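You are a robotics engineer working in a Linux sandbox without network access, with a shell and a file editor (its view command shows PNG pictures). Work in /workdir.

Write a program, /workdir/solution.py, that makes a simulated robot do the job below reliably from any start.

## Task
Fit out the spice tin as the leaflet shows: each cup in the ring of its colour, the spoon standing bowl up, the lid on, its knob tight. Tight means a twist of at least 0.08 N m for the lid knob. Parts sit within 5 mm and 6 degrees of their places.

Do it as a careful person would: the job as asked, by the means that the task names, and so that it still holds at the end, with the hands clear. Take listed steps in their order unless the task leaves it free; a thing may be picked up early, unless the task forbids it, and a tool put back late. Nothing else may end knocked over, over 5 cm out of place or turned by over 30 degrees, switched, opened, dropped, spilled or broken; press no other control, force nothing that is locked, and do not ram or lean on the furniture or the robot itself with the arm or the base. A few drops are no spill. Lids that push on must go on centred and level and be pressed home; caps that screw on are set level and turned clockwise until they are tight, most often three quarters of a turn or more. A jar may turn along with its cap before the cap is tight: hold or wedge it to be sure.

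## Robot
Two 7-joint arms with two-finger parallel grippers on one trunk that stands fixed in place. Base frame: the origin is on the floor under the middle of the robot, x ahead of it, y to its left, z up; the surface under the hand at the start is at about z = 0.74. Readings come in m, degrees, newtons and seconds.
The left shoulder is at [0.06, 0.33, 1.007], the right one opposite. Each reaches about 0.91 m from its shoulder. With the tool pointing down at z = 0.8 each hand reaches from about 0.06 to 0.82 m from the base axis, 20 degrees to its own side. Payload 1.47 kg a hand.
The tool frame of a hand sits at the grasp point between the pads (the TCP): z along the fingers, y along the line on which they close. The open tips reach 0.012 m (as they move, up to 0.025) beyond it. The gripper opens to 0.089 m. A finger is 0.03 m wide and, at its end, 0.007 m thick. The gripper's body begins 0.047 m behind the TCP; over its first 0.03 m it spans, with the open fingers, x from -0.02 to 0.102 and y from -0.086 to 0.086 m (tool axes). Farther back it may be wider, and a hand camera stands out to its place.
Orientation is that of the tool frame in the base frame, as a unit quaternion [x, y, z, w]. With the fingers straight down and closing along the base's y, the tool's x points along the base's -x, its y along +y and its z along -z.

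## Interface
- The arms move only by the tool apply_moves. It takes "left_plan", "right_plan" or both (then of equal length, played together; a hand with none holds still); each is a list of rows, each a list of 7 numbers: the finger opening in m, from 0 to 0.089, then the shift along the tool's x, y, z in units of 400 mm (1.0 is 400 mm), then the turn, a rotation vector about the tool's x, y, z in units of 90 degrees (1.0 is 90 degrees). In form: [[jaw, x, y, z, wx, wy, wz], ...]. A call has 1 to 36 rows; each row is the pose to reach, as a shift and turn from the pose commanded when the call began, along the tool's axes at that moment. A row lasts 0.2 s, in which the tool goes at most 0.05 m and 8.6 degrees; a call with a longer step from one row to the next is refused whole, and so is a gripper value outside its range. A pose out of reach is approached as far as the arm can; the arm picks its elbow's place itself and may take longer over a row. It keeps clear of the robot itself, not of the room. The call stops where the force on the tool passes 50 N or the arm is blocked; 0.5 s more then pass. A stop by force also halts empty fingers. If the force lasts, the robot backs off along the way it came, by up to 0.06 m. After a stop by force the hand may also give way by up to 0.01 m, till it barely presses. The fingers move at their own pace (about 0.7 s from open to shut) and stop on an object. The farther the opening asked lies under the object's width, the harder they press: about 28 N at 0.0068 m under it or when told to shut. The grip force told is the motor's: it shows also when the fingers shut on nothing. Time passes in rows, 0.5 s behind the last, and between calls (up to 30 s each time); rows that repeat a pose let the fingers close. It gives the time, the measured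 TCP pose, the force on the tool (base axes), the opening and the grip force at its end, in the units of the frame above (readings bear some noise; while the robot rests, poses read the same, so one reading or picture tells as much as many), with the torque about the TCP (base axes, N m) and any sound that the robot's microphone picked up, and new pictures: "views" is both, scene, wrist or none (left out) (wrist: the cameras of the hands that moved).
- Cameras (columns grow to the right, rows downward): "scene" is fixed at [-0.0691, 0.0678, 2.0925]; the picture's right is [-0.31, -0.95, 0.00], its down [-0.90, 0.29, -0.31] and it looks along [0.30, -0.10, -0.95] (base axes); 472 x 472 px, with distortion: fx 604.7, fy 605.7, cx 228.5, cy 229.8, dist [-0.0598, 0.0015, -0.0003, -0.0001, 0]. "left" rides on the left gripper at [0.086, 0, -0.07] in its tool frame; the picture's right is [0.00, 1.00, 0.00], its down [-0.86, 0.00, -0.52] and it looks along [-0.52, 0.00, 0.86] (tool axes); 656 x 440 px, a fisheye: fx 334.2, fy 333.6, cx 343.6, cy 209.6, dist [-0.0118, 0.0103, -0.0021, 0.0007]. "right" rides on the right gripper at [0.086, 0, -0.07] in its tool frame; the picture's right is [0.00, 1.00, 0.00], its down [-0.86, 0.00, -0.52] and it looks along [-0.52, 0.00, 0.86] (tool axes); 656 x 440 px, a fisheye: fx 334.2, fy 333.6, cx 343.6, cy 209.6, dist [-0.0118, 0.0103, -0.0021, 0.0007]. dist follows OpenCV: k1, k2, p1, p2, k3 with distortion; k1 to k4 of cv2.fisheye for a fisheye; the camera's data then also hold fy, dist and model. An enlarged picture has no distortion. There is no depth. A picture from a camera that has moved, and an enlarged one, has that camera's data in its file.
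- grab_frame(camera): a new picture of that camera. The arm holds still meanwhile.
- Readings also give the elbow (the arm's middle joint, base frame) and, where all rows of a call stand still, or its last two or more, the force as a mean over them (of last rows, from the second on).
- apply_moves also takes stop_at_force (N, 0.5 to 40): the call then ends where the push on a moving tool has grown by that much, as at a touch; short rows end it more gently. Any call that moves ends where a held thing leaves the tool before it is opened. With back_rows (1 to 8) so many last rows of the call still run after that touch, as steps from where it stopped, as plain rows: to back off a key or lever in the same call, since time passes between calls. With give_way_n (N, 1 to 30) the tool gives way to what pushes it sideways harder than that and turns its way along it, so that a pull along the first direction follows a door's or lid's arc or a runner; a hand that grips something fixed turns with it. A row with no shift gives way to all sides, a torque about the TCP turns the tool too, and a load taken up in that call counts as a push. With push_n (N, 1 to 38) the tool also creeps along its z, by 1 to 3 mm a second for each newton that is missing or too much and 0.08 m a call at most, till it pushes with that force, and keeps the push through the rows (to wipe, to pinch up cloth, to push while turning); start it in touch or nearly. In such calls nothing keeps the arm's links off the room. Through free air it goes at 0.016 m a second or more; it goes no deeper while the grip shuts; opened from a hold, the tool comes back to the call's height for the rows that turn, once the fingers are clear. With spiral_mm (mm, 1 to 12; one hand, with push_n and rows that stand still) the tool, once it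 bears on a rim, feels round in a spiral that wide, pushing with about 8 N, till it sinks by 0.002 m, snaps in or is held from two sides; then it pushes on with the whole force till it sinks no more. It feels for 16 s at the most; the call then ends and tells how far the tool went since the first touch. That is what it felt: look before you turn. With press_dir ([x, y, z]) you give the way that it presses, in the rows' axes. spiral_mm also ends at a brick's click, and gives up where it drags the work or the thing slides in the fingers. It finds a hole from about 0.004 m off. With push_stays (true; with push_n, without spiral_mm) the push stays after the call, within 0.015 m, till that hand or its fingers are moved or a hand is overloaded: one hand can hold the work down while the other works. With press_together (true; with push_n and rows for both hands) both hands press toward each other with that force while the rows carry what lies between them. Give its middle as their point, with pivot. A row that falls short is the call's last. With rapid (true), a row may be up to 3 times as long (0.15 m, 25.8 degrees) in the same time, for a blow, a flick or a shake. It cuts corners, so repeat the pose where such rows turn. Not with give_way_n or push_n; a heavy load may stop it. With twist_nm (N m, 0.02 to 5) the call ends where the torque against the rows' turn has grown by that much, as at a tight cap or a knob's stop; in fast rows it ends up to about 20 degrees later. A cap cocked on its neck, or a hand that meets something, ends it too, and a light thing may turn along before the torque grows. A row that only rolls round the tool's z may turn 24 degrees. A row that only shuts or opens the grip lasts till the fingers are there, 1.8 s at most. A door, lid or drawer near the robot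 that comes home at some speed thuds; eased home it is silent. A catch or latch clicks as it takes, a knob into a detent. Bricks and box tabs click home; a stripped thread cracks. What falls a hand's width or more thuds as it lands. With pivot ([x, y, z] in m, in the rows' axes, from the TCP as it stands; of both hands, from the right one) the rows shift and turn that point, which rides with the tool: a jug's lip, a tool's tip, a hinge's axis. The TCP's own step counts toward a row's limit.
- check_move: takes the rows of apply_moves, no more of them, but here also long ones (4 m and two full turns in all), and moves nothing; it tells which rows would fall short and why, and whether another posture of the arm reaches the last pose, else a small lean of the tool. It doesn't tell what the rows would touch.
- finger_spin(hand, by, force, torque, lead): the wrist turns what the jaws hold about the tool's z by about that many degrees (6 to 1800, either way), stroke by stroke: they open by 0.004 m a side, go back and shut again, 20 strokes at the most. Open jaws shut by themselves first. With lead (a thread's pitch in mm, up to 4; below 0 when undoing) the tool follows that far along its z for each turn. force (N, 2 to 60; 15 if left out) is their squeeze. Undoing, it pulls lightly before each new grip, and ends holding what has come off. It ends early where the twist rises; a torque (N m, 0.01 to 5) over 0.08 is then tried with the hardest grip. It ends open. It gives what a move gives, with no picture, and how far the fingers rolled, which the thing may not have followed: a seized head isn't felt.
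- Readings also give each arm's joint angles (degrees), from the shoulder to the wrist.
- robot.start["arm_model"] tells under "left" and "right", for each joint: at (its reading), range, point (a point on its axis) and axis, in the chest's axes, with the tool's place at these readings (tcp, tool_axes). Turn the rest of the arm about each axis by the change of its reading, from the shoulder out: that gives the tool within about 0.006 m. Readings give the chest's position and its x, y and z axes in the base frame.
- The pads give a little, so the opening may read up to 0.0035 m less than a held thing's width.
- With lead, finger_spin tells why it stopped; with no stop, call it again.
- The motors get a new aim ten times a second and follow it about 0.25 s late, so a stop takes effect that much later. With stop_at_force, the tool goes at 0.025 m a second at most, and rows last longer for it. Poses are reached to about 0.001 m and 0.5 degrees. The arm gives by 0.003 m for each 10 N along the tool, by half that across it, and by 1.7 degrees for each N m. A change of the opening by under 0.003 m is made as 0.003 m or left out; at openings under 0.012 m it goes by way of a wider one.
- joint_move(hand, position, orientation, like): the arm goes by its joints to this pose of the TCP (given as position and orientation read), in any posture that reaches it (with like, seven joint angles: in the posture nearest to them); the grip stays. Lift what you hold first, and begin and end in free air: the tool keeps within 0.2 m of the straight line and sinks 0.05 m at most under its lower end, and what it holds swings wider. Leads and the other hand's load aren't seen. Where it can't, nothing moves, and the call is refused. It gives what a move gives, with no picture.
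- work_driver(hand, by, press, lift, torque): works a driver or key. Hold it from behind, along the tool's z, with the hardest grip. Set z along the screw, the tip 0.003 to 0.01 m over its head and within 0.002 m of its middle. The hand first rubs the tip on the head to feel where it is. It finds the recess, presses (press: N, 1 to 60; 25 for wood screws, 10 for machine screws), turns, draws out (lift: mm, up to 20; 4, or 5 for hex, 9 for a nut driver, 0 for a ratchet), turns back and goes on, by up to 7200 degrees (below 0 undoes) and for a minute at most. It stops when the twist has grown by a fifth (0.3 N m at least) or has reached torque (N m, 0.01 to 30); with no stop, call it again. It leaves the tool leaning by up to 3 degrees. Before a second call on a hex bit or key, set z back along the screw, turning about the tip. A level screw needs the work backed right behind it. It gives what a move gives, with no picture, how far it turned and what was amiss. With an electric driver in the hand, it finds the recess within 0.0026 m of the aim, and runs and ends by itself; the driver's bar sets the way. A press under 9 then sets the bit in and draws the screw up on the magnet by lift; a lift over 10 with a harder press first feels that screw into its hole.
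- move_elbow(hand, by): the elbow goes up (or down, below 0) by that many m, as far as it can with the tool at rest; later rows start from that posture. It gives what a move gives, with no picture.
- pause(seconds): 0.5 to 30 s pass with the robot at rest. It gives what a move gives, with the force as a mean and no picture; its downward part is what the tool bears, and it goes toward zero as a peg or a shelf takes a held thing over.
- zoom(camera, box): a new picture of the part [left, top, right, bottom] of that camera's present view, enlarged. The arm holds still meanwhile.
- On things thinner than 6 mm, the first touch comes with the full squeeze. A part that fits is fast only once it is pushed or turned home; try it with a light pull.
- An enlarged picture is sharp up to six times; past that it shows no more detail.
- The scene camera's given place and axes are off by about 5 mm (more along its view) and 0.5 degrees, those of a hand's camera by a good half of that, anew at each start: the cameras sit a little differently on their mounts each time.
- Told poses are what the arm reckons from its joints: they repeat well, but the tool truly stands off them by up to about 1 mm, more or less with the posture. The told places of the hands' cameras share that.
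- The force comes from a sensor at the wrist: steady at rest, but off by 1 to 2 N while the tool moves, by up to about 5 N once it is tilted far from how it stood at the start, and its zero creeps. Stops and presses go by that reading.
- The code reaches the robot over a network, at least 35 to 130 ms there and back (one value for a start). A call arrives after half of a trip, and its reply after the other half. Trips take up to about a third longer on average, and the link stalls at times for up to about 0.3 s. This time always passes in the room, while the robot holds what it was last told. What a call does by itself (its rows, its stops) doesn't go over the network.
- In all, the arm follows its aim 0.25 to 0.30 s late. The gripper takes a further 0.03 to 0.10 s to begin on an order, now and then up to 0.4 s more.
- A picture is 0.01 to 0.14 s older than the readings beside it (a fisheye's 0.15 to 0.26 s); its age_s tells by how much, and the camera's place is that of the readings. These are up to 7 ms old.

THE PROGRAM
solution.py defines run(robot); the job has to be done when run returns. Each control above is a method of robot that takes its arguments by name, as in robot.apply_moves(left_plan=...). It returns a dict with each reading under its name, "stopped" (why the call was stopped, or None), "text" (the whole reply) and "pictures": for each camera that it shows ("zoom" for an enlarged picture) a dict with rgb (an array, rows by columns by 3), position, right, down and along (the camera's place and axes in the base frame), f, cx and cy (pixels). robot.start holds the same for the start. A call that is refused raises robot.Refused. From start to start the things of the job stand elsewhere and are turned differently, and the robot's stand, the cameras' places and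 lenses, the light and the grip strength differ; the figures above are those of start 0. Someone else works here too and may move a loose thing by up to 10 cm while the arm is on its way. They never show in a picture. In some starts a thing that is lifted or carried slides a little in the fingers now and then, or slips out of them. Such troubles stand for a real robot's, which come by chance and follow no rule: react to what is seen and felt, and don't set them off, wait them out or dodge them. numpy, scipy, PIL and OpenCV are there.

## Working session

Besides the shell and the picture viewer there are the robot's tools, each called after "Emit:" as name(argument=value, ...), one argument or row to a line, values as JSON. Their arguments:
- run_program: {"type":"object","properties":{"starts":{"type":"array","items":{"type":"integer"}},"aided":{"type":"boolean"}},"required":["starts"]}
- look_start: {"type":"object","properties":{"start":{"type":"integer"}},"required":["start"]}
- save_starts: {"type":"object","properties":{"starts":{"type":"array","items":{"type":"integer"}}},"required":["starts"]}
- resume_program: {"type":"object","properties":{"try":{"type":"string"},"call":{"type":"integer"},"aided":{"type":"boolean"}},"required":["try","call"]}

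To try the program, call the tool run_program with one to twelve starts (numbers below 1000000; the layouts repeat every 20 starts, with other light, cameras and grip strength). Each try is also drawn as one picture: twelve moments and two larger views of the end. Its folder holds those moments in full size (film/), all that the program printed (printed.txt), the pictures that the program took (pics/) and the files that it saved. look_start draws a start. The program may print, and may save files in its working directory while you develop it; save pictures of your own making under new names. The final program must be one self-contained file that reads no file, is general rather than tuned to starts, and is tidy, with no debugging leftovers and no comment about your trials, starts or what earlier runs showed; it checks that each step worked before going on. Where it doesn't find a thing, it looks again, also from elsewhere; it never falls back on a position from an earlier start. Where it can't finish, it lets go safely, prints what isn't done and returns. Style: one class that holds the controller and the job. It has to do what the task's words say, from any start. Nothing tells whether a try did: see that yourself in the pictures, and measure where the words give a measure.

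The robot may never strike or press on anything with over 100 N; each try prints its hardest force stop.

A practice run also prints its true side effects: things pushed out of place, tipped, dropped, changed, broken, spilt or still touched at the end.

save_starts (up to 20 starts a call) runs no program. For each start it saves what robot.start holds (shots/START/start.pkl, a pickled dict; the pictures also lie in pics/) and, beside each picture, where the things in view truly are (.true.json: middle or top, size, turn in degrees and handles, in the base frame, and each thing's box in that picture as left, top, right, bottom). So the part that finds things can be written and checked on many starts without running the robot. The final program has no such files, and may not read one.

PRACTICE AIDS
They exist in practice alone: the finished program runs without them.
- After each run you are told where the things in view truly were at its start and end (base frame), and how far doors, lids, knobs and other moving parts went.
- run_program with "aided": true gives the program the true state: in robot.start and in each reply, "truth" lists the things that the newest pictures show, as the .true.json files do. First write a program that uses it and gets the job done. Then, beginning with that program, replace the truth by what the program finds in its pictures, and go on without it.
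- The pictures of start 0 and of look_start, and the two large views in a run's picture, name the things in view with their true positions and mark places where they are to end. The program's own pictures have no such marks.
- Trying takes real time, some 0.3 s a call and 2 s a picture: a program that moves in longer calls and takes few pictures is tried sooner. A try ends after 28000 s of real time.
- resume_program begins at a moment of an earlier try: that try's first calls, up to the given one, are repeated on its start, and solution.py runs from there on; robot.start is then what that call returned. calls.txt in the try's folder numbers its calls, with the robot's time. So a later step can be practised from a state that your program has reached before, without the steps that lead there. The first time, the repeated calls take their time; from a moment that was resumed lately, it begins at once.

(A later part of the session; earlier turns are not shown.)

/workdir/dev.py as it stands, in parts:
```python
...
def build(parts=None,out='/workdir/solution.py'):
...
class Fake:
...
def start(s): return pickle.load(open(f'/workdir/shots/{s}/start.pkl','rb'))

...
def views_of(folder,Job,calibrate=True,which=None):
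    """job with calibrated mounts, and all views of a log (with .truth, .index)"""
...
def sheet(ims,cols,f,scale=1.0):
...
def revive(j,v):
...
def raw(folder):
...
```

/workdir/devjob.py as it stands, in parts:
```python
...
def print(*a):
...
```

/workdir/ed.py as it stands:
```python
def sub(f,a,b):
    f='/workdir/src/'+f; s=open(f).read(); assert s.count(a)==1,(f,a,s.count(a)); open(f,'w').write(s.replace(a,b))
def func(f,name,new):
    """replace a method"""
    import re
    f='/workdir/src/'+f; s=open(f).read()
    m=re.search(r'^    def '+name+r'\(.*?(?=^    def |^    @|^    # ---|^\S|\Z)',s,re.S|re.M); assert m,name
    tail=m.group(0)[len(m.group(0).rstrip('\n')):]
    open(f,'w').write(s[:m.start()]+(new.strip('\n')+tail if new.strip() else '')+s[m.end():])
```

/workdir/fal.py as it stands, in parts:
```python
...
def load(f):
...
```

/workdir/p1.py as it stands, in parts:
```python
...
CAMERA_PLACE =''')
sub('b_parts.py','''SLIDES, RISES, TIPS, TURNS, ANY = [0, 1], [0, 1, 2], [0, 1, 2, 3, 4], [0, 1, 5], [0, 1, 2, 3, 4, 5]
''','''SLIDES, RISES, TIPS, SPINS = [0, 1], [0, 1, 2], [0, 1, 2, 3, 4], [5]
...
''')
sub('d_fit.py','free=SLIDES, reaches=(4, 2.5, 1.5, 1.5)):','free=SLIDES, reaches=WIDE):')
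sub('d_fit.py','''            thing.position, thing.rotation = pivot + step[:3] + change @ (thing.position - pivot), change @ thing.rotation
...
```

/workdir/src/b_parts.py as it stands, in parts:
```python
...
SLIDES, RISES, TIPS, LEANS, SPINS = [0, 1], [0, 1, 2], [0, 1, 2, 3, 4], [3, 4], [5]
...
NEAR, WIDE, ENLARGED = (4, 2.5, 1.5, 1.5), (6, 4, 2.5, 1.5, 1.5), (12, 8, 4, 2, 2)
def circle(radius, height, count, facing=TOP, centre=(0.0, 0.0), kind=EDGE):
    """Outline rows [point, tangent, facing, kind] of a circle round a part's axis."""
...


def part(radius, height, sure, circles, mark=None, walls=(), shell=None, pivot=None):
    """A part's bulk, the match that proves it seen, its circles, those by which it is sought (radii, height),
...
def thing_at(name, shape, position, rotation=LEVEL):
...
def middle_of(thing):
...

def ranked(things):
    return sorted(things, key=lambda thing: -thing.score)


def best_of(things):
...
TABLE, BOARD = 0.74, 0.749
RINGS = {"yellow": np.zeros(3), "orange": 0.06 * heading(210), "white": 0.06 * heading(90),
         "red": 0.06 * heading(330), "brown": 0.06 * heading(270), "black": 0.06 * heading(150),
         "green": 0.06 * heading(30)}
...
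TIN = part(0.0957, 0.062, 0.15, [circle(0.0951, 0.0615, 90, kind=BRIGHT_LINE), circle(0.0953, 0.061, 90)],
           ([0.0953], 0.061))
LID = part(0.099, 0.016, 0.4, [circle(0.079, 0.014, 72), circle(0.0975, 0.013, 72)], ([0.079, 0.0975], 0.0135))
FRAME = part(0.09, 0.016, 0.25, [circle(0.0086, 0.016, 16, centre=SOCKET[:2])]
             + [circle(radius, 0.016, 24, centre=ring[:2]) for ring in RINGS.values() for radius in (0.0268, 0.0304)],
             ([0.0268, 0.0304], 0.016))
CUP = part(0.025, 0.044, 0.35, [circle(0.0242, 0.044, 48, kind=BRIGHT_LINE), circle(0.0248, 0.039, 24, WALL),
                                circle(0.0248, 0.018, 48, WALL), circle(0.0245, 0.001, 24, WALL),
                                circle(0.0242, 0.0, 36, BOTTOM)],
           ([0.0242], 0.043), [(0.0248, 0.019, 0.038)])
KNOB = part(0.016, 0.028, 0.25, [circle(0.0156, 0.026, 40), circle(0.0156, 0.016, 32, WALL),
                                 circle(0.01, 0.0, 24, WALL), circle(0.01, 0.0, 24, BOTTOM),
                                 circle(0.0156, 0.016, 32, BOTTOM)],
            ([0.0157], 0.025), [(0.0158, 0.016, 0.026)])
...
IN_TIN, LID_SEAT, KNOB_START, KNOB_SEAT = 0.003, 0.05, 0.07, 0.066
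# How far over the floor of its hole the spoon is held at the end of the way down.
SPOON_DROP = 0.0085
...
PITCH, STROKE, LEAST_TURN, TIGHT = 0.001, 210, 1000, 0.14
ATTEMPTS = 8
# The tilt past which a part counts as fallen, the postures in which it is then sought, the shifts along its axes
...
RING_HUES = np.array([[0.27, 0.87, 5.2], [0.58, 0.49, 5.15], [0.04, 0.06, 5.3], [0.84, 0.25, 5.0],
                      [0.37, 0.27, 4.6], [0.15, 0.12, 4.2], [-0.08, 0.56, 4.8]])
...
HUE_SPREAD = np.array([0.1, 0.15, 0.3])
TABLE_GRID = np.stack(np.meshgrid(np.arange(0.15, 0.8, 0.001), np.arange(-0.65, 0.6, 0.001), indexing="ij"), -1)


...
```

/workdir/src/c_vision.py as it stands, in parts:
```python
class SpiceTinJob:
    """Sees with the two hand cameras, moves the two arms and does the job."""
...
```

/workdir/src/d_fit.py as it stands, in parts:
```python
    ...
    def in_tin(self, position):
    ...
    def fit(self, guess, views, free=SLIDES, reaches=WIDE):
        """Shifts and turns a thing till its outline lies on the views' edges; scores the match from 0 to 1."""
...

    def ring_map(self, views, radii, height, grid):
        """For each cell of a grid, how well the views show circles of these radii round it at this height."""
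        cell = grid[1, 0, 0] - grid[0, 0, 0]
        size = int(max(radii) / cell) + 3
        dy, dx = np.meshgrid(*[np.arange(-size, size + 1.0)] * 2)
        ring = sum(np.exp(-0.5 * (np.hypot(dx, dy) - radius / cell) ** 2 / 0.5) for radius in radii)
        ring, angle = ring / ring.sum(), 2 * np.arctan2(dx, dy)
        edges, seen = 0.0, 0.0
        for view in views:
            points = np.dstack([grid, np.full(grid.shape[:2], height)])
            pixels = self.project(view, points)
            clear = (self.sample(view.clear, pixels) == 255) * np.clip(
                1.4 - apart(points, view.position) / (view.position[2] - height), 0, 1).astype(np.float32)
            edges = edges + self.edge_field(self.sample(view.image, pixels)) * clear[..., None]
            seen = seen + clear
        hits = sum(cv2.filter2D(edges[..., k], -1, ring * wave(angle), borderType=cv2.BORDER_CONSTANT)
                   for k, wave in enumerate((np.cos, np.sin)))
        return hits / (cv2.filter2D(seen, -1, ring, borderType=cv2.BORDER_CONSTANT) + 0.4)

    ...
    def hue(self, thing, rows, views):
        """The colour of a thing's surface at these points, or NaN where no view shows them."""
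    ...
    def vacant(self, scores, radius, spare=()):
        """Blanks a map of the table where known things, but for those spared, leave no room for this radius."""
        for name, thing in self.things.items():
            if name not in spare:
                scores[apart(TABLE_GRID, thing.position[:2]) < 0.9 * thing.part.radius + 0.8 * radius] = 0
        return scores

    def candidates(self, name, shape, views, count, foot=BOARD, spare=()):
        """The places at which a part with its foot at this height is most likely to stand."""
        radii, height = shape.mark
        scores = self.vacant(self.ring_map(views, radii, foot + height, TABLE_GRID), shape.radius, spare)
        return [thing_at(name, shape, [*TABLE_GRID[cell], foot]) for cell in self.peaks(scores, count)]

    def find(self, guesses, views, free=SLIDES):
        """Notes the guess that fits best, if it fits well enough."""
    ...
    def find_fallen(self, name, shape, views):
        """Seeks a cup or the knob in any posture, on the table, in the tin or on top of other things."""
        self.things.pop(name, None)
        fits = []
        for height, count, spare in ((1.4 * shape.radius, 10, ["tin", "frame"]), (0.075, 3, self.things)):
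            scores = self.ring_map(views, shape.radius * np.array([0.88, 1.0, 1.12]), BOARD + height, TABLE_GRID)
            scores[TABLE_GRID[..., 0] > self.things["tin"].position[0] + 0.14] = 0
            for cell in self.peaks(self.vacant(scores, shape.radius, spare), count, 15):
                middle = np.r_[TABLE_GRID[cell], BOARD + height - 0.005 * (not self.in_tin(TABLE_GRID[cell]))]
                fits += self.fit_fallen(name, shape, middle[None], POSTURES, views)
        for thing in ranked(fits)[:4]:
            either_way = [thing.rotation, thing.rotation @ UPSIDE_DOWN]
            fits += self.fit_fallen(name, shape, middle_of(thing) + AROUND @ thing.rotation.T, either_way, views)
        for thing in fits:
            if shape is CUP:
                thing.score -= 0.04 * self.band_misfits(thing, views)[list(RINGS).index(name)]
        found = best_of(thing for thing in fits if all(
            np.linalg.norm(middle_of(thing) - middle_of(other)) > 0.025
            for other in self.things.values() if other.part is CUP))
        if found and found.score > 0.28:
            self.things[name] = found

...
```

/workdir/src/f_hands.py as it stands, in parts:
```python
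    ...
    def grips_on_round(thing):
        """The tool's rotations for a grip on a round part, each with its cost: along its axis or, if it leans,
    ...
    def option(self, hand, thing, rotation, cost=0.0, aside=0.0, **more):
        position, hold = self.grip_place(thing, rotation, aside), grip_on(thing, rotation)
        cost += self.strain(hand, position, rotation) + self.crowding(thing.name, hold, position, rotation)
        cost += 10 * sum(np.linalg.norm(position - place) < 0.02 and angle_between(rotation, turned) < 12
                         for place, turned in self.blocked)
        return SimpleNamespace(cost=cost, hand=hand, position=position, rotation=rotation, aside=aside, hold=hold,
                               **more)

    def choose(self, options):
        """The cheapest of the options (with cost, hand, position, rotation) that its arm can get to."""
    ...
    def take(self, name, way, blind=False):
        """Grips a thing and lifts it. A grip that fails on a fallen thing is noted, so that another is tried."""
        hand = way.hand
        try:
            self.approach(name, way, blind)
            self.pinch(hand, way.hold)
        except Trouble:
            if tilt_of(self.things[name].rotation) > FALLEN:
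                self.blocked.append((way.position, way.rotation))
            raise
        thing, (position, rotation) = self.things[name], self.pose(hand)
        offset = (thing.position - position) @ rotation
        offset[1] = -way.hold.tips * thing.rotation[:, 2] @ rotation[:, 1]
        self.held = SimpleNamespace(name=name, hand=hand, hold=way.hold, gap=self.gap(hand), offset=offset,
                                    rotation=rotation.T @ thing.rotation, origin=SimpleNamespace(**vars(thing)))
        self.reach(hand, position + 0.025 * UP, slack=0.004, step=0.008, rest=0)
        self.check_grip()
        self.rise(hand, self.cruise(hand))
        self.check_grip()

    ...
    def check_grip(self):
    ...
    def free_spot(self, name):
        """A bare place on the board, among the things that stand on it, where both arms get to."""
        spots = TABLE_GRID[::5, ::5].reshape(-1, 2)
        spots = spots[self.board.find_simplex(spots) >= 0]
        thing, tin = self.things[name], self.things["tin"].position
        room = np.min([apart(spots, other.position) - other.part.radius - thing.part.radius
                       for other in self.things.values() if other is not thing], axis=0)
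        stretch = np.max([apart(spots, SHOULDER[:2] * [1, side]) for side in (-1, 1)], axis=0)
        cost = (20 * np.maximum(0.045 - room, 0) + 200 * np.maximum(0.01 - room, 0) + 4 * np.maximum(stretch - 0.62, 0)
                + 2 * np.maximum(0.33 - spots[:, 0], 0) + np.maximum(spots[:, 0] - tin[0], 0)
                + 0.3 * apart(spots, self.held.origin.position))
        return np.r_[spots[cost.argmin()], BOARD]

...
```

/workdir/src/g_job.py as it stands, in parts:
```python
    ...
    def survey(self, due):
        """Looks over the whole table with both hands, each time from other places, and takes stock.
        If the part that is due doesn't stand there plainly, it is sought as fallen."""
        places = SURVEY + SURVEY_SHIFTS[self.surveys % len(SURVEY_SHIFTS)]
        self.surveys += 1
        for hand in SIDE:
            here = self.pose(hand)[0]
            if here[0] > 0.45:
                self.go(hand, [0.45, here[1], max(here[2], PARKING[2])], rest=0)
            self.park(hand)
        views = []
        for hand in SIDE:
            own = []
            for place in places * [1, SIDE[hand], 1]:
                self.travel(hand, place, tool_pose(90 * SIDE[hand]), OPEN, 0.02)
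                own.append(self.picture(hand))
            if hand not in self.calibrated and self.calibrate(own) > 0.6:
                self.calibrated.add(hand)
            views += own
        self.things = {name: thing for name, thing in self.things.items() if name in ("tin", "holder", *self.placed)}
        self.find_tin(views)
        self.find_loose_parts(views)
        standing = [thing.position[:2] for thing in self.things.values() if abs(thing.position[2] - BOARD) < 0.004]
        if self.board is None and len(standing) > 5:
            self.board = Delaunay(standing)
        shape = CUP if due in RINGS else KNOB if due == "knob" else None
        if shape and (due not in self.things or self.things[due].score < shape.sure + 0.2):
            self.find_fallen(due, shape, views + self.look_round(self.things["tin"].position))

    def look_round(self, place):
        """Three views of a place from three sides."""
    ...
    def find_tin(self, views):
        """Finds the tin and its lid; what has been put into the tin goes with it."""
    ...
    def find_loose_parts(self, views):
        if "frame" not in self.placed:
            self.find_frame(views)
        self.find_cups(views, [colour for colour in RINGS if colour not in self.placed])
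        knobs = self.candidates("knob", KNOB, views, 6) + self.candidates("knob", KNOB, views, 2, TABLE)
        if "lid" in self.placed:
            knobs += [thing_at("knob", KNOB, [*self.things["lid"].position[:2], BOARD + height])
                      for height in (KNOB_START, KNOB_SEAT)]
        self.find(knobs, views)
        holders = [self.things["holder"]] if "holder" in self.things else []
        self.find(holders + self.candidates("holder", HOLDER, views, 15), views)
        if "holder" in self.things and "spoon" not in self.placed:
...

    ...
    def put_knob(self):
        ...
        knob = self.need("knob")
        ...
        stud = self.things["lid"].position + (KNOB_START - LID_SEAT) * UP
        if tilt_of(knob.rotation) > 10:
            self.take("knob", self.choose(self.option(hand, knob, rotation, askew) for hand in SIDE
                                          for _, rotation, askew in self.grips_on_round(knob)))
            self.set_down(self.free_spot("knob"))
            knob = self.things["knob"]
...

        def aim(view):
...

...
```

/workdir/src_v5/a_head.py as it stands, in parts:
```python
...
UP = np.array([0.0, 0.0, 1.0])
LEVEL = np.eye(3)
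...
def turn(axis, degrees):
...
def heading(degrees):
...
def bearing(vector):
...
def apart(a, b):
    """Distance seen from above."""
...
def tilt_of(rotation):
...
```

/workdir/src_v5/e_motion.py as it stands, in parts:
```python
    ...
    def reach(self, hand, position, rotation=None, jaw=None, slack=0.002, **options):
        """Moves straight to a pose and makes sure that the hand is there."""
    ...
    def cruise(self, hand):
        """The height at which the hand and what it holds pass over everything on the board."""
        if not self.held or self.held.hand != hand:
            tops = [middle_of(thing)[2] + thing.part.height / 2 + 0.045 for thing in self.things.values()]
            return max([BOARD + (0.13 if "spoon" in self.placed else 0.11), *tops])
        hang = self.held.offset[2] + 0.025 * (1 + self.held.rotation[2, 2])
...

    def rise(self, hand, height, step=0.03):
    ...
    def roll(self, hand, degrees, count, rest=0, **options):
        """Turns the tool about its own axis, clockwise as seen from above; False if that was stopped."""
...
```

View /workdir/v.png

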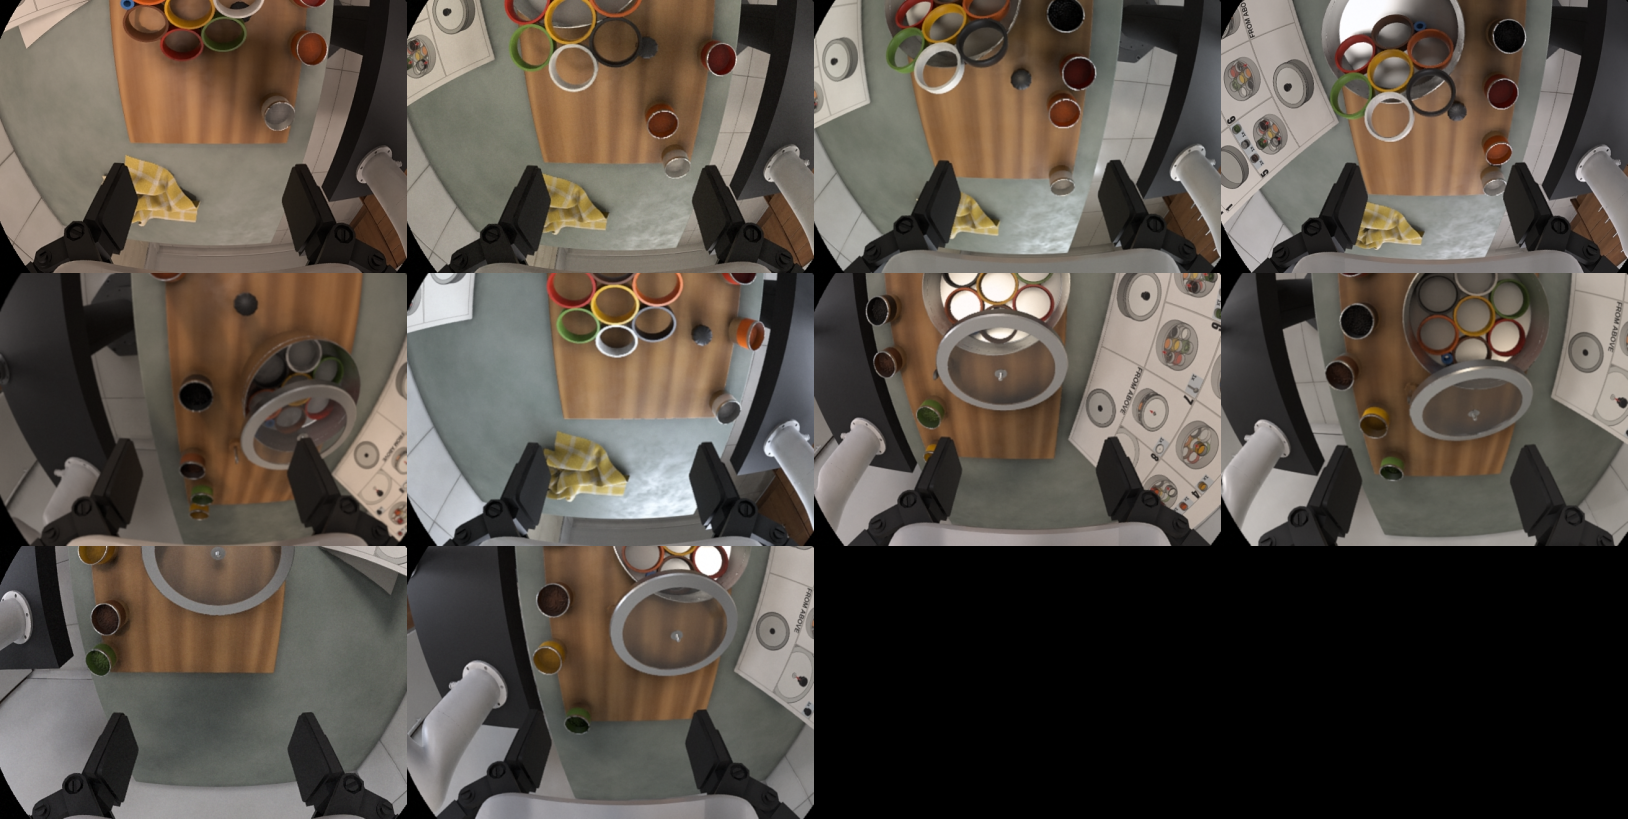

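```bash
cd /workdir && python3 - <<'E'
from ed import *
sub('b_parts.py','''TABLE_GRID = np.stack(np.meshgrid(np.arange(0.15, 0.8, 0.001), np.arange(-0.65, 0.6, 0.001), indexing="ij"), -1)
''','''# The places searched: on the table, and on a plane round a point of the tin's rim.
TABLE_GRID = np.mgrid[150:800, -650:600, :1].reshape(3, 650, 1250).transpose(1, 2, 0) / 1000
RIM_GRID = np.mgrid[-190:190:2, -140:140:2, :1].reshape(3, 190, 140).transpose(1, 2, 0) / 1000
''')
sub('d_fit.py','''    def ring_map(self, views, radii, height, grid):
        """For each cell of a grid, how well the views show circles of these radii round it at this height."""
        cell = grid[1, 0, 0] - grid[0, 0, 0]
''','''    def ring_map(self, views, radii, points):
        """For each point of a flat grid, how well the views show circles of these radii round it."""
        cell = np.linalg.norm(points[1, 0] - points[0, 0])
''')
sub('d_fit.py','''            points = np.dstack([grid, np.full(grid.shape[:2], height)])
''','')
sub('d_fit.py','''(view.position[2] - height), 0, 1)''','''(view.position[2] - points[..., 2]), 0, 1)''')
sub('d_fit.py','''self.ring_map(views, radii, foot + height, TABLE_GRID), shape.radius, spare)
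        return [thing_at(name, shape, [*TABLE_GRID[cell], foot]) for cell''','''self.ring_map(views, radii, TABLE_GRID + (foot + height) * UP), shape.radius, spare)
        return [thing_at(name, shape, TABLE_GRID[cell] + foot * UP) for cell''')
sub('d_fit.py','''np.array([0.88, 1.0, 1.12]), BOARD + height, TABLE_GRID)''','''np.array([0.88, 1.0, 1.12]),
                                   TABLE_GRID + (BOARD + height) * UP)''')
sub('d_fit.py','''np.r_[TABLE_GRID[cell], BOARD + height - 0.005 * (not self.in_tin(TABLE_GRID[cell]))]''','''TABLE_GRID[cell] + (BOARD + height - 0.005 * (not self.in_tin(TABLE_GRID[cell]))) * UP''')
sub('d_fit.py','apart(TABLE_GRID, thing.position[:2])','apart(TABLE_GRID, thing.position)')
sub('f_hands.py','spots = TABLE_GRID[::5, ::5].reshape(-1, 2)','spots = TABLE_GRID[::5, ::5, :2].reshape(-1, 2)')
func('d_fit.py','find_frame','''
    def likeliest_on(self, name, shape, views, grid, origin, rotation=LEVEL):
        """Where and how turned the frame or the lid is most likely to lie on a plane through a point."""
        feet, (radii, height) = origin + grid @ rotation.T, shape.mark
        rings = self.ring_map(views, radii, feet + height * rotation[:, 2])
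        centres = np.array(list(RINGS.values()) if shape is FRAME else [np.zeros(3)]) / apart(*grid[:2, 0])
        guesses = []
        for yaw in range(0, 60 if shape is FRAME else 1, 3):
            shifts = np.round(centres @ turn(UP, yaw).T).astype(int)
            scores = sum(np.roll(rings, -shift[:2], (0, 1)) for shift in shifts)
            scores = self.vacant(scores, 0.08, ["tin"]) if grid is TABLE_GRID else scores
            guesses.append(thing_at(name, shape, feet.reshape(-1, 3)[scores.argmax()], rotation @ turn(UP, yaw)))
            guesses[-1].score = scores.max()
        return best_of(guesses)

    def find_frame(self, guess, views):
        """Fits the seven rings, then finds by their colours which way round the frame lies."""
        frame = self.fit(guess, views, TIPS + SPINS)

        def misfit(turned):
            hues = [self.hue(turned, circle(0.0286, 0.016, 24, centre=ring[:2]), views) for ring in RINGS.values()]
            return np.nansum(((hues - RING_HUES) / HUE_SPREAD) ** 2)

        turns = [thing_at("frame", FRAME, frame.position, frame.rotation @ turn(UP, 60 * k)) for k in range(6)]
        self.find([min(turns, key=misfit)], views, TIPS + SPINS)

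    def find_perched(self, name, shape, views):
        """Seeks the frame or the lid where it rests on the tin's rim, level or leaning."""
        tin = self.things["tin"].position
        near = sorted(views, key=lambda view: apart(view.position + 0.08 * view.axes[:, 2], tin))[:4]
        guesses = [self.likeliest_on(name, shape, near, RIM_GRID, tin + TIN.radius * heading(side) + TIN.height * UP,
                                     turn(UP, side) @ turn([0, 1, 0], tilt))
                   for side in range(0, 360, 15) for tilt in range(-42, 43, 6)]
        self.dbg = ranked(guesses)
        found = best_of(self.fit(guess, views, TIPS + SPINS, (10, *WIDE)) for guess in ranked(guesses)[:20])
        if shape is FRAME:
            self.find_frame(found, views)
        else:
            self.find([found], views, TIPS)
''')
sub('g_job.py','''            self.find_frame(views)
''','''            self.find_frame(self.likeliest_on("frame", FRAME, views, TABLE_GRID, BOARD * UP), views)
''')
E
cat > t46.py <<'E'
from dev import *
exec(build(out=None))
from multiprocessing import Pool
ST=start(0)
def show(t):
    a=t.rotation[:,2]; return f"{middle_of(t).round(3).tolist()} tilt {tilt_of(t.rotation):.0f} dir {bearing(a):.0f} yaw {bearing(t.rotation[:,0]):.0f} s {t.score:.2f}"
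def one(f):
    cv2.setNumThreads(1)
    name,mount,vs,T=pickle.load(open(f,'rb')); j=SpiceTinJob(Fake(ST)); j.mount=mount; vs=[revive(j,v) for v in vs]
    tin=np.array(T['spice tin']['centre']); j.things['tin']=thing_at('tin',TIN,[*tin[:2],BOARD])
    if name=='lid': j.things['frame']=thing_at('frame',FRAME,[*tin[:2],BOARD+IN_TIN]); j.placed=['frame','spoon']
    t=T['cup frame' if name=='frame' else 'spice tin lid']; c=np.array(t['centre'])
    try: j.find_tin(vs)
    except Trouble as e: return f+' '+str(e)
    j.find_loose_parts(vs); pre=j.things.pop(name,None)
    t0=time.time(); j.find_perched(name,FRAME if name=='frame' else LID,vs); x=j.things.get(name)
    errs=[round(np.linalg.norm(middle_of(g)-c)*1000) for g in getattr(j,'dbg',[])[:8]]
    return f"{f[4:9]} {name} {c.tolist()} {t['tilt']} y{t['yaw']+90:.0f} tin {apart(j.things['tin'].position,tin)*1000:.0f}/{getattr(j.things['tin'],'score',0):.2f} {time.time()-t0:.0f}s pre {pre and round(float(pre.score),2)} -> "+(f"{show(x)} err {np.linalg.norm(middle_of(x)-c)*1000:.0f}" if x else 'None')+f" {errs}"
print('\n'.join(Pool(2).map(one,sys.argv[1:] or sorted(glob.glob('per/*.pkl')),1)))
E
time python3 t46.py
```

```text
310_0 frame [0.526, 0.012, 0.802] 32 y105 tin 0/0.56 11s pre None -> [0.526, 0.011, 0.801] tilt 33 dir 94 yaw 108 s 0.73 err 1 [6, 3, 3, 3, 5, 8, 6, 6]
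310_1 frame [0.526, 0.012, 0.802] 32 y105 tin 0/0.53 11s pre None -> [0.526, 0.011, 0.801] tilt 32 dir 95 yaw 108 s 0.73 err 1 [4, 3, 2, 3, 8, 5, 5, 4]
311_0 frame [0.556, 0.024, 0.819] 0 y0 tin 0/0.48 11s pre None -> [0.556, 0.024, 0.818] tilt 0 dir -60 yaw -0 s 0.77 err 1 [0, 1, 1, 1, 1, 2, 2, 2]
311_1 frame [0.556, 0.024, 0.819] 0 y0 tin 0/0.48 11s pre None -> [0.556, 0.024, 0.818] tilt 0 dir -44 yaw -0 s 0.71 err 1 [1, 0, 1, 1, 1, 1, 1, 1]
312_0 frame [0.607, 0.027, 0.81] 35 y-1 tin 0/0.53 11s pre None -> [0.606, 0.027, 0.809] tilt 35 dir -90 yaw -0 s 0.62 err 1 [16, 23, 16, 9, 10, 21, 17, 17]
312_1 frame [0.607, 0.027, 0.81] 35 y-1 tin 0/0.49 11s pre None -> [0.606, 0.027, 0.81] tilt 35 dir -91 yaw -1 s 0.54 err 1 [16, 17, 23, 21, 9, 10, 29, 28]
313_0 frame [0.555, 0.089, 0.813] 37 y1 tin 0/0.58 11s pre None -> [0.555, 0.089, 0.812] tilt 37 dir -89 yaw 1 s 0.72 err 1 [13, 18, 18, 21, 14, 14, 19, 23]
313_1 frame [0.555, 0.089, 0.813] 37 y1 tin 0/0.58 11s pre None -> [0.555, 0.089, 0.813] tilt 37 dir -89 yaw 1 s 0.65 err 0 [21, 19, 13, 24, 14, 18, 14, 8]
314_0 lid [0.557, -0.114, 0.819] 9 y-1 tin 1/0.56 10s pre None -> [0.558, -0.113, 0.813] tilt 9 dir -88 yaw -59 s 0.84 err 6 [1, 9, 2, 7, 10, 7, 6, 2]
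314_1 lid [0.557, -0.114, 0.819] 9 y-1 tin 0/0.00 9s pre 0.81 -> [0.558, -0.113, 0.813] tilt 9 dir -88 yaw 136 s 0.80 err 6 [1, 1, 1, 14, 13, 1, 15, 2]
315_0 frame [0.506, 0.037, 0.794] 25 y1 tin 1/0.58 11s pre None -> [0.506, 0.037, 0.794] tilt 25 dir 89 yaw 1 s 0.78 err 0 [3, 3, 7, 6, 4, 2, 11, 12]
315_1 frame [0.506, 0.037, 0.794] 25 y1 tin 1/0.54 12s pre None -> [0.506, 0.036, 0.794] tilt 25 dir 89 yaw 1 s 0.69 err 1 [5, 3, 7, 7, 2, 3, 10, 9]
316_0 lid [0.461, -0.137, 0.799] 23 y-1 tin 0/0.60 10s pre None -> None [12, 20, 21, 15, 21, 20, 20, 21]
316_1 lid [0.461, -0.137, 0.799] 23 y-1 tin 1/0.60 10s pre None -> None [11, 20, 20, 15, 18, 21, 21, 21]
317_0 lid [0.559, -0.201, 0.801] 23 y-2 tin 0/0.59 10s pre None -> [0.558, -0.197, 0.796] tilt 24 dir -77 yaw -90 s 0.79 err 6 [10, 4, 13, 24, 7, 4, 18, 19]
317_1 lid [0.559, -0.201, 0.801] 23 y-2 tin 1/0.57 10s pre None -> [0.558, -0.198, 0.795] tilt 24 dir -77 yaw -90 s 0.75 err 7 [9, 3, 10, 10, 9, 7, 17, 17]
318_0 lid [0.505, -0.271, 0.796] 20 y0 tin 1/0.58 10s pre None -> [0.505, -0.27, 0.79] tilt 20 dir -90 yaw -75 s 0.84 err 6 [7, 7, 5, 9, 11, 18, 11, 28]
318_1 lid [0.505, -0.271, 0.796] 20 y0 tin 1/0.54 10s pre None -> [0.505, -0.27, 0.791] tilt 20 dir -91 yaw -90 s 0.77 err 5 [4, 5, 4, 15, 9, 4, 17, 5]
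320_0 lid [0.453, -0.207, 0.797] 21 y-88 tin 1/0.60 10s pre None -> [0.453, -0.205, 0.791] tilt 21 dir -91 yaw -105 s 0.83 err 6 [6, 7, 23, 5, 23, 10, 21, 23]
320_1 lid [0.453, -0.207, 0.797] 21 y-88 tin 1/0.56 10s pre None -> [0.453, -0.205, 0.791] tilt 21 dir -90 yaw -105 s 0.76 err 6 [3, 6, 14, 15, 13, 8, 6, 16]
real	3m51.314s
user	7m19.922s
sys	0m12.958s
```

```bash
cd /workdir && python3 - <<'E'
from ed import *
func('d_fit.py','find_perched','''
    def find_perched(self, name, shape, views):
        """Seeks the frame or the lid where it rests on the tin's rim, level or leaning."""
        rim = self.things["tin"].position + (TIN.height - shape.height / 2) * UP
        near = sorted(views, key=lambda view: apart(view.position + 0.08 * view.axes[:, 2], rim))[:4]
        guesses = ranked(self.likeliest_on(name, shape, near, RIM_GRID, rim + TIN.radius * heading(side),
                                           turn(UP, side) @ turn([0, 1, 0], tilt))
                         for side in range(0, 360, 15) for tilt in range(-42, 43, 6))
        self.dbg = guesses
        found = best_of(self.fit(guess, views, TIPS + SPINS, (14, 10, *WIDE)) for guess in guesses[:30])
        if shape is FRAME:
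            self.find_frame(found, views)
        else:
            self.find([found], views, TIPS)
''')
E
time python3 t46.py | cut -c1-6,40-200
```

```text
310_0 05 tin 0/0.56 13s pre None -> [0.526, 0.011, 0.801] tilt 33 dir 94 yaw 108 s 0.73 err 1 [4, 6, 7, 9, 3, 4, 4, 5]
310_1 05 tin 0/0.53 16s pre None -> [0.526, 0.011, 0.801] tilt 32 dir 95 yaw 108 s 0.73 err 1 [6, 7, 2, 7, 10, 4, 4, 2]
311_0 tin 0/0.48 14s pre None -> [0.556, 0.024, 0.818] tilt 0 dir -60 yaw -0 s 0.77 err 1 [8, 8, 9, 8, 9, 9, 11, 10]
311_1 tin 0/0.48 15s pre None -> [0.556, 0.024, 0.818] tilt 0 dir -44 yaw -0 s 0.71 err 1 [9, 9, 9, 9, 9, 6, 9, 7]
312_0  tin 0/0.53 14s pre None -> [0.606, 0.027, 0.809] tilt 35 dir -90 yaw -0 s 0.62 err 1 [25, 25, 17, 32, 17, 25, 19, 29]
312_1  tin 0/0.49 14s pre None -> [0.606, 0.027, 0.81] tilt 35 dir -91 yaw -1 s 0.54 err 1 [31, 25, 25, 31, 18, 18, 36, 18]
313_0  tin 0/0.58 13s pre None -> [0.555, 0.089, 0.812] tilt 37 dir -89 yaw 1 s 0.72 err 1 [21, 21, 16, 26, 25, 17, 29, 21]
313_1  tin 0/0.58 14s pre None -> [0.555, 0.089, 0.813] tilt 37 dir -89 yaw 1 s 0.65 err 0 [29, 21, 26, 26, 16, 22, 60, 31]
314_0 tin 1/0.56 11s pre None -> [0.558, -0.113, 0.813] tilt 9 dir -88 yaw -134 s 0.85 err 6 [4, 4, 4, 4, 3, 3, 4, 4]
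314_1 tin 0/0.00 11s pre 0.81 -> [0.558, -0.113, 0.813] tilt 9 dir -88 yaw 91 s 0.80 err 6 [2, 4, 3, 4, 4, 22, 4, 21]
315_0  tin 1/0.58 13s pre None -> [0.506, 0.037, 0.794] tilt 25 dir 89 yaw 1 s 0.78 err 0 [6, 3, 3, 2, 8, 3, 4, 12]
315_1  tin 1/0.54 14s pre None -> [0.506, 0.036, 0.794] tilt 25 dir 89 yaw 1 s 0.69 err 1 [6, 3, 3, 2, 3, 4, 8, 9]
316_0  tin 0/0.60 10s pre None -> [0.46, -0.134, 0.795] tilt 23 dir -85 yaw -75 s 0.86 err 5 [5, 3, 6, 13, 13, 4, 13, 13]
316_1  tin 1/0.60 10s pre None -> [0.461, -0.134, 0.794] tilt 23 dir -85 yaw -105 s 0.79 err 6 [5, 3, 13, 13, 13, 13, 13, 13]
317_0  tin 0/0.59 11s pre None -> [0.558, -0.197, 0.796] tilt 24 dir -77 yaw -59 s 0.80 err 6 [7, 4, 5, 12, 10, 15, 3, 12]
317_1  tin 1/0.57 10s pre None -> [0.558, -0.198, 0.795] tilt 24 dir -77 yaw -105 s 0.75 err 7 [7, 9, 20, 7, 4, 12, 10, 17]
318_0 tin 1/0.58 10s pre None -> [0.505, -0.27, 0.79] tilt 20 dir -90 yaw -120 s 0.84 err 6 [5, 6, 13, 10, 3, 12, 10, 8]
318_1 tin 1/0.54 10s pre None -> [0.505, -0.27, 0.791] tilt 20 dir -91 yaw -60 s 0.77 err 5 [6, 3, 5, 10, 12, 4, 10, 7]
320_0 8 tin 1/0.60 9s pre None -> [0.453, -0.205, 0.791] tilt 21 dir -91 yaw -135 s 0.83 err 6 [7, 1, 3, 2, 6, 6, 17, 5]
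320_1 8 tin 1/0.56 10s pre None -> [0.453, -0.205, 0.791] tilt 21 dir -90 yaw -105 s 0.76 err 6 [8, 5, 6, 8, 10, 11, 23, 5]
real	4m5.732s
user	7m44.944s
sys	0m12.311s
```

```bash
cd /workdir; sed -n '/DROP knob/,$p' runs/046_start319/dbg.txt | sed -E 's/; (frame|holder|yellow|orange|white|red|brown|black|green) [^;]*//g' | cut -c1-260; python3 - <<'E'
from dev import *
exec(build(out=None))
log=raw('runs/046_start319')
sc=[i for i,(n,k,o) in enumerate(log) if n=='grab_frame' and k['camera']=='scene'][-1]
idx=[i for i,(n,k,o) in enumerate(log) if n=='grab_frame' and i>sc]; print(idx)
first=[i for i,(n,k,o) in enumerate(log) if n=='grab_frame'][:10]
j,vs=views_of('runs/046_start319',SpiceTinJob,which=lambda i:i in first or i in idx[10:13]+idx[-3:])
sheet([v.rgb for v in vs if v.index>sc],3,'v.png',0.8)
E
```

```text
208 DROP knob 14 20 ([0.506, -0.059, 0.763], 0, 0.112)
208 Step 'knob': test drop.
237    survey tin [ 0.5572 -0.1592  0.749 ] tilt 0.0 s -1.00/-1.00; spoon [ 0.4609 -0.2856  0.749 ] tilt 0.0 s -1.00/-1.00; lid [ 0.5572 -0.1592  0.799 ] tilt 0.2 s 0.84/4.56; knob [ 0.5049 -0.0593  0.749 ] tilt 0.0 s 0.75/2.33
237    way right 2.4 -240 
256    fit knob [ 0.5052 -0.059   0.749 ] tilt 0.0 s 0.28/0.12
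260    fit knob [ 0.5052 -0.059   0.749 ] tilt 0.0 s 0.00/0.00
260 Step 'knob': knob is not where it should be.
299    survey tin [ 0.5572 -0.1592  0.749 ] tilt 0.0 s -1.00/-1.00; spoon [ 0.4609 -0.2856  0.749 ] tilt 0.0 s -1.00/-1.00; lid [ 0.5572 -0.1592  0.7989] tilt 0.2 s 0.83/3.94; knob [ 0.5052 -0.0593  0.749 ] tilt 0.0 s 0.68/1.58
299    way right 2.4 -240 
316    fit knob [ 0.5053 -0.059   0.749 ] tilt 0.0 s 0.34/0.12
319    fit knob [ 0.5053 -0.059   0.749 ] tilt 0.0 s 0.00/0.00
319 Step 'knob': knob is not where it should be.
327 Not done: yellow, orange, white, red, brown, black, green, knob
[118, 120, 122, 124, 126, 129, 131, 133, 135, 137, 140, 142, 147, 149, 151, 153, 155, 159, 161, 163, 165, 167, 170, 172]
```

View /workdir/v.png

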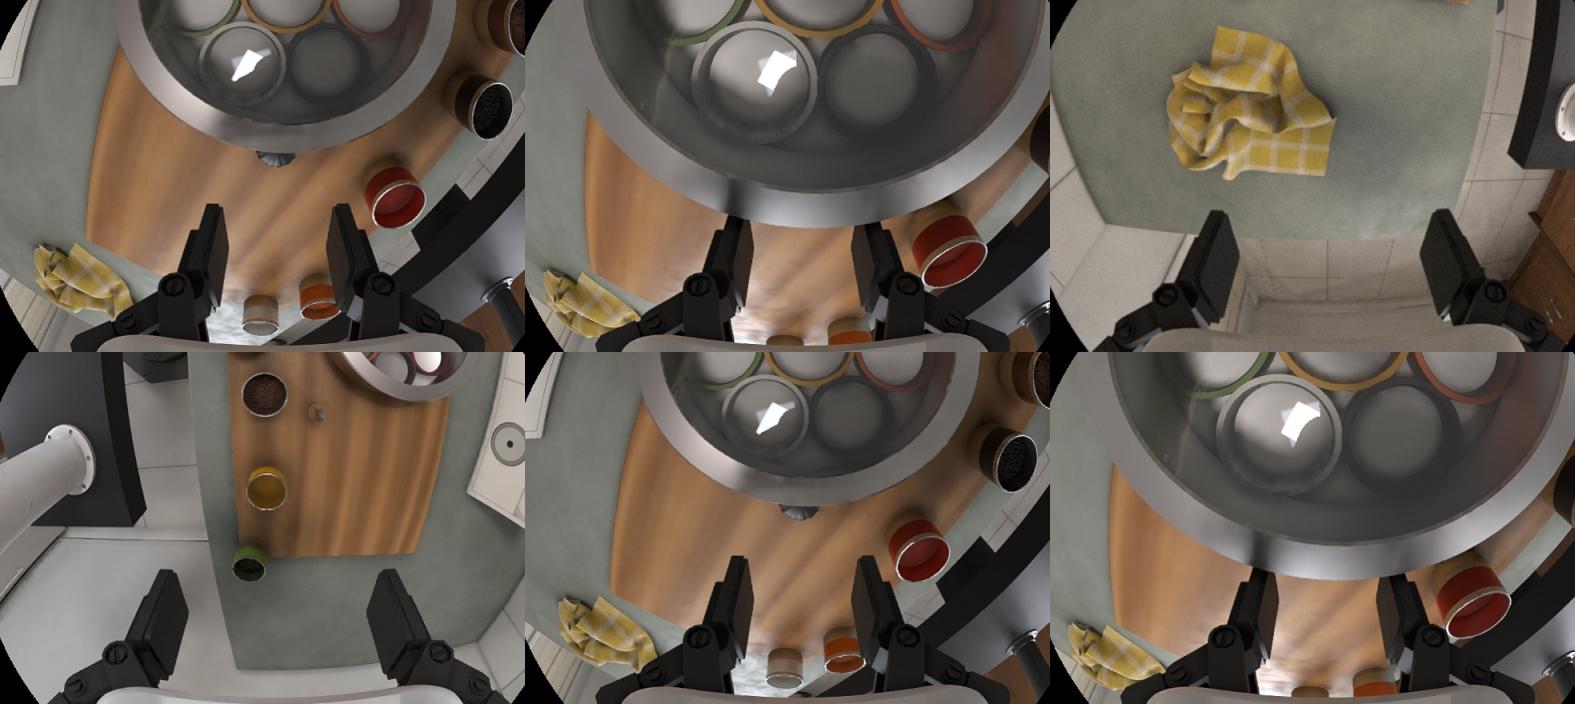

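```bash
cd /workdir && python3 - <<'E'
from ed import *
sub('d_fit.py','''        rim = self.things["tin"].position + (TIN.height - shape.height / 2) * UP
''','''        rim = self.things["tin"].position + ON_RIM[name] * UP
''')
sub('d_fit.py','''        self.dbg = guesses
''','')
sub('b_parts.py','''# How far over the floor of its hole''','''# Heights over the board at which the feet of the frame and the lid cross the tin's rim when they rest on it.
ON_RIM = {"frame": 0.067, "lid": 0.054}
# How far over the floor of its hole''')
sub('g_job.py','''        shape = CUP if due in RINGS else KNOB if due == "knob" else None
        if shape and (due not in self.things or self.things[due].score < shape.sure + 0.2):
            self.find_fallen(due, shape, views + self.look_round(self.things["tin"].position))
''','''        shape = {"frame": FRAME, "lid": LID, "knob": KNOB, "spoon": None}.get(due, CUP)
        if shape and (due not in self.things or self.things[due].score < shape.sure + 0.2):
            views += self.look_round(self.things["tin"].position)
            (self.find_perched if due in ON_RIM else self.find_fallen)(due, shape, views)
''')
sub('b_parts.py','''def ranked(things):''','''def overhang(thing):
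    """How far a leaning part's edge stands over or under its middle for the lean alone."""
    return thing.part.radius * np.hypot(*thing.rotation[:2, 2]) * (thing.name in ON_RIM)


def ranked(things):''')
sub('e_motion.py','''            tops = [middle_of(thing)[2] + thing.part.height / 2 + 0.045 for thing in self.things.values()]
            return max([BOARD + (0.13 if "spoon" in self.placed else 0.11), *tops])''','''            tops = [middle_of(thing)[2] + thing.part.height / 2 + overhang(thing) for thing in self.things.values()]
            return max([BOARD + (0.085 if "spoon" in self.placed else 0.065), *tops]) + 0.045''')
sub('f_hands.py','''        self.reach(hand, position + 0.025 * UP, slack=0.004, step=0.008, rest=0)
        self.check_grip()
        self.rise(hand, self.cruise(hand))
''','''        self.reach(hand, position + 0.025 * UP - way.aside * rotation[:, 0] * (name == "knob"), slack=0.004,
                   step=0.008, rest=0)
        self.check_grip()
        self.rise(hand, self.cruise(hand) + overhang(thing))
''')
sub('f_hands.py','''        cost += 10 * sum(np.linalg''','''        cost += 8 * (self.in_tin(position + 0.055 * rotation[:, 0]) and thing.part is KNOB and not self.in_tin(position))
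        cost += 10 * sum(np.linalg''')
sub('g_job.py','''        if tilt_of(knob.rotation) > 10:
            self.take("knob", self.choose(self.option(hand, knob, rotation, askew) for hand in SIDE
                                          for _, rotation, askew in self.grips_on_round(knob)))
''','''        if tilt_of(knob.rotation) > 10 or 0 < apart(knob.position, stud) - LID.radius < 0.022:
            self.take("knob", self.choose(self.option(hand, knob, rotation, askew + 100 * abs(aside), aside)
                                          for _, rotation, askew in self.grips_on_round(knob)
                                          for hand in SIDE for aside in (0.0, -0.007)))
''')
E
sed "s/@WHAT/['frame','lid','knob']/; s/@STOP/''/" hook_drop2.py > h.py; HOOK=h.py python3 mk.py; sed -i "s/^ATTEMPTS = 8/ATTEMPTS = 4/" solution.py; python3 -m py_compile solution.py
```

```text
(no output)
```

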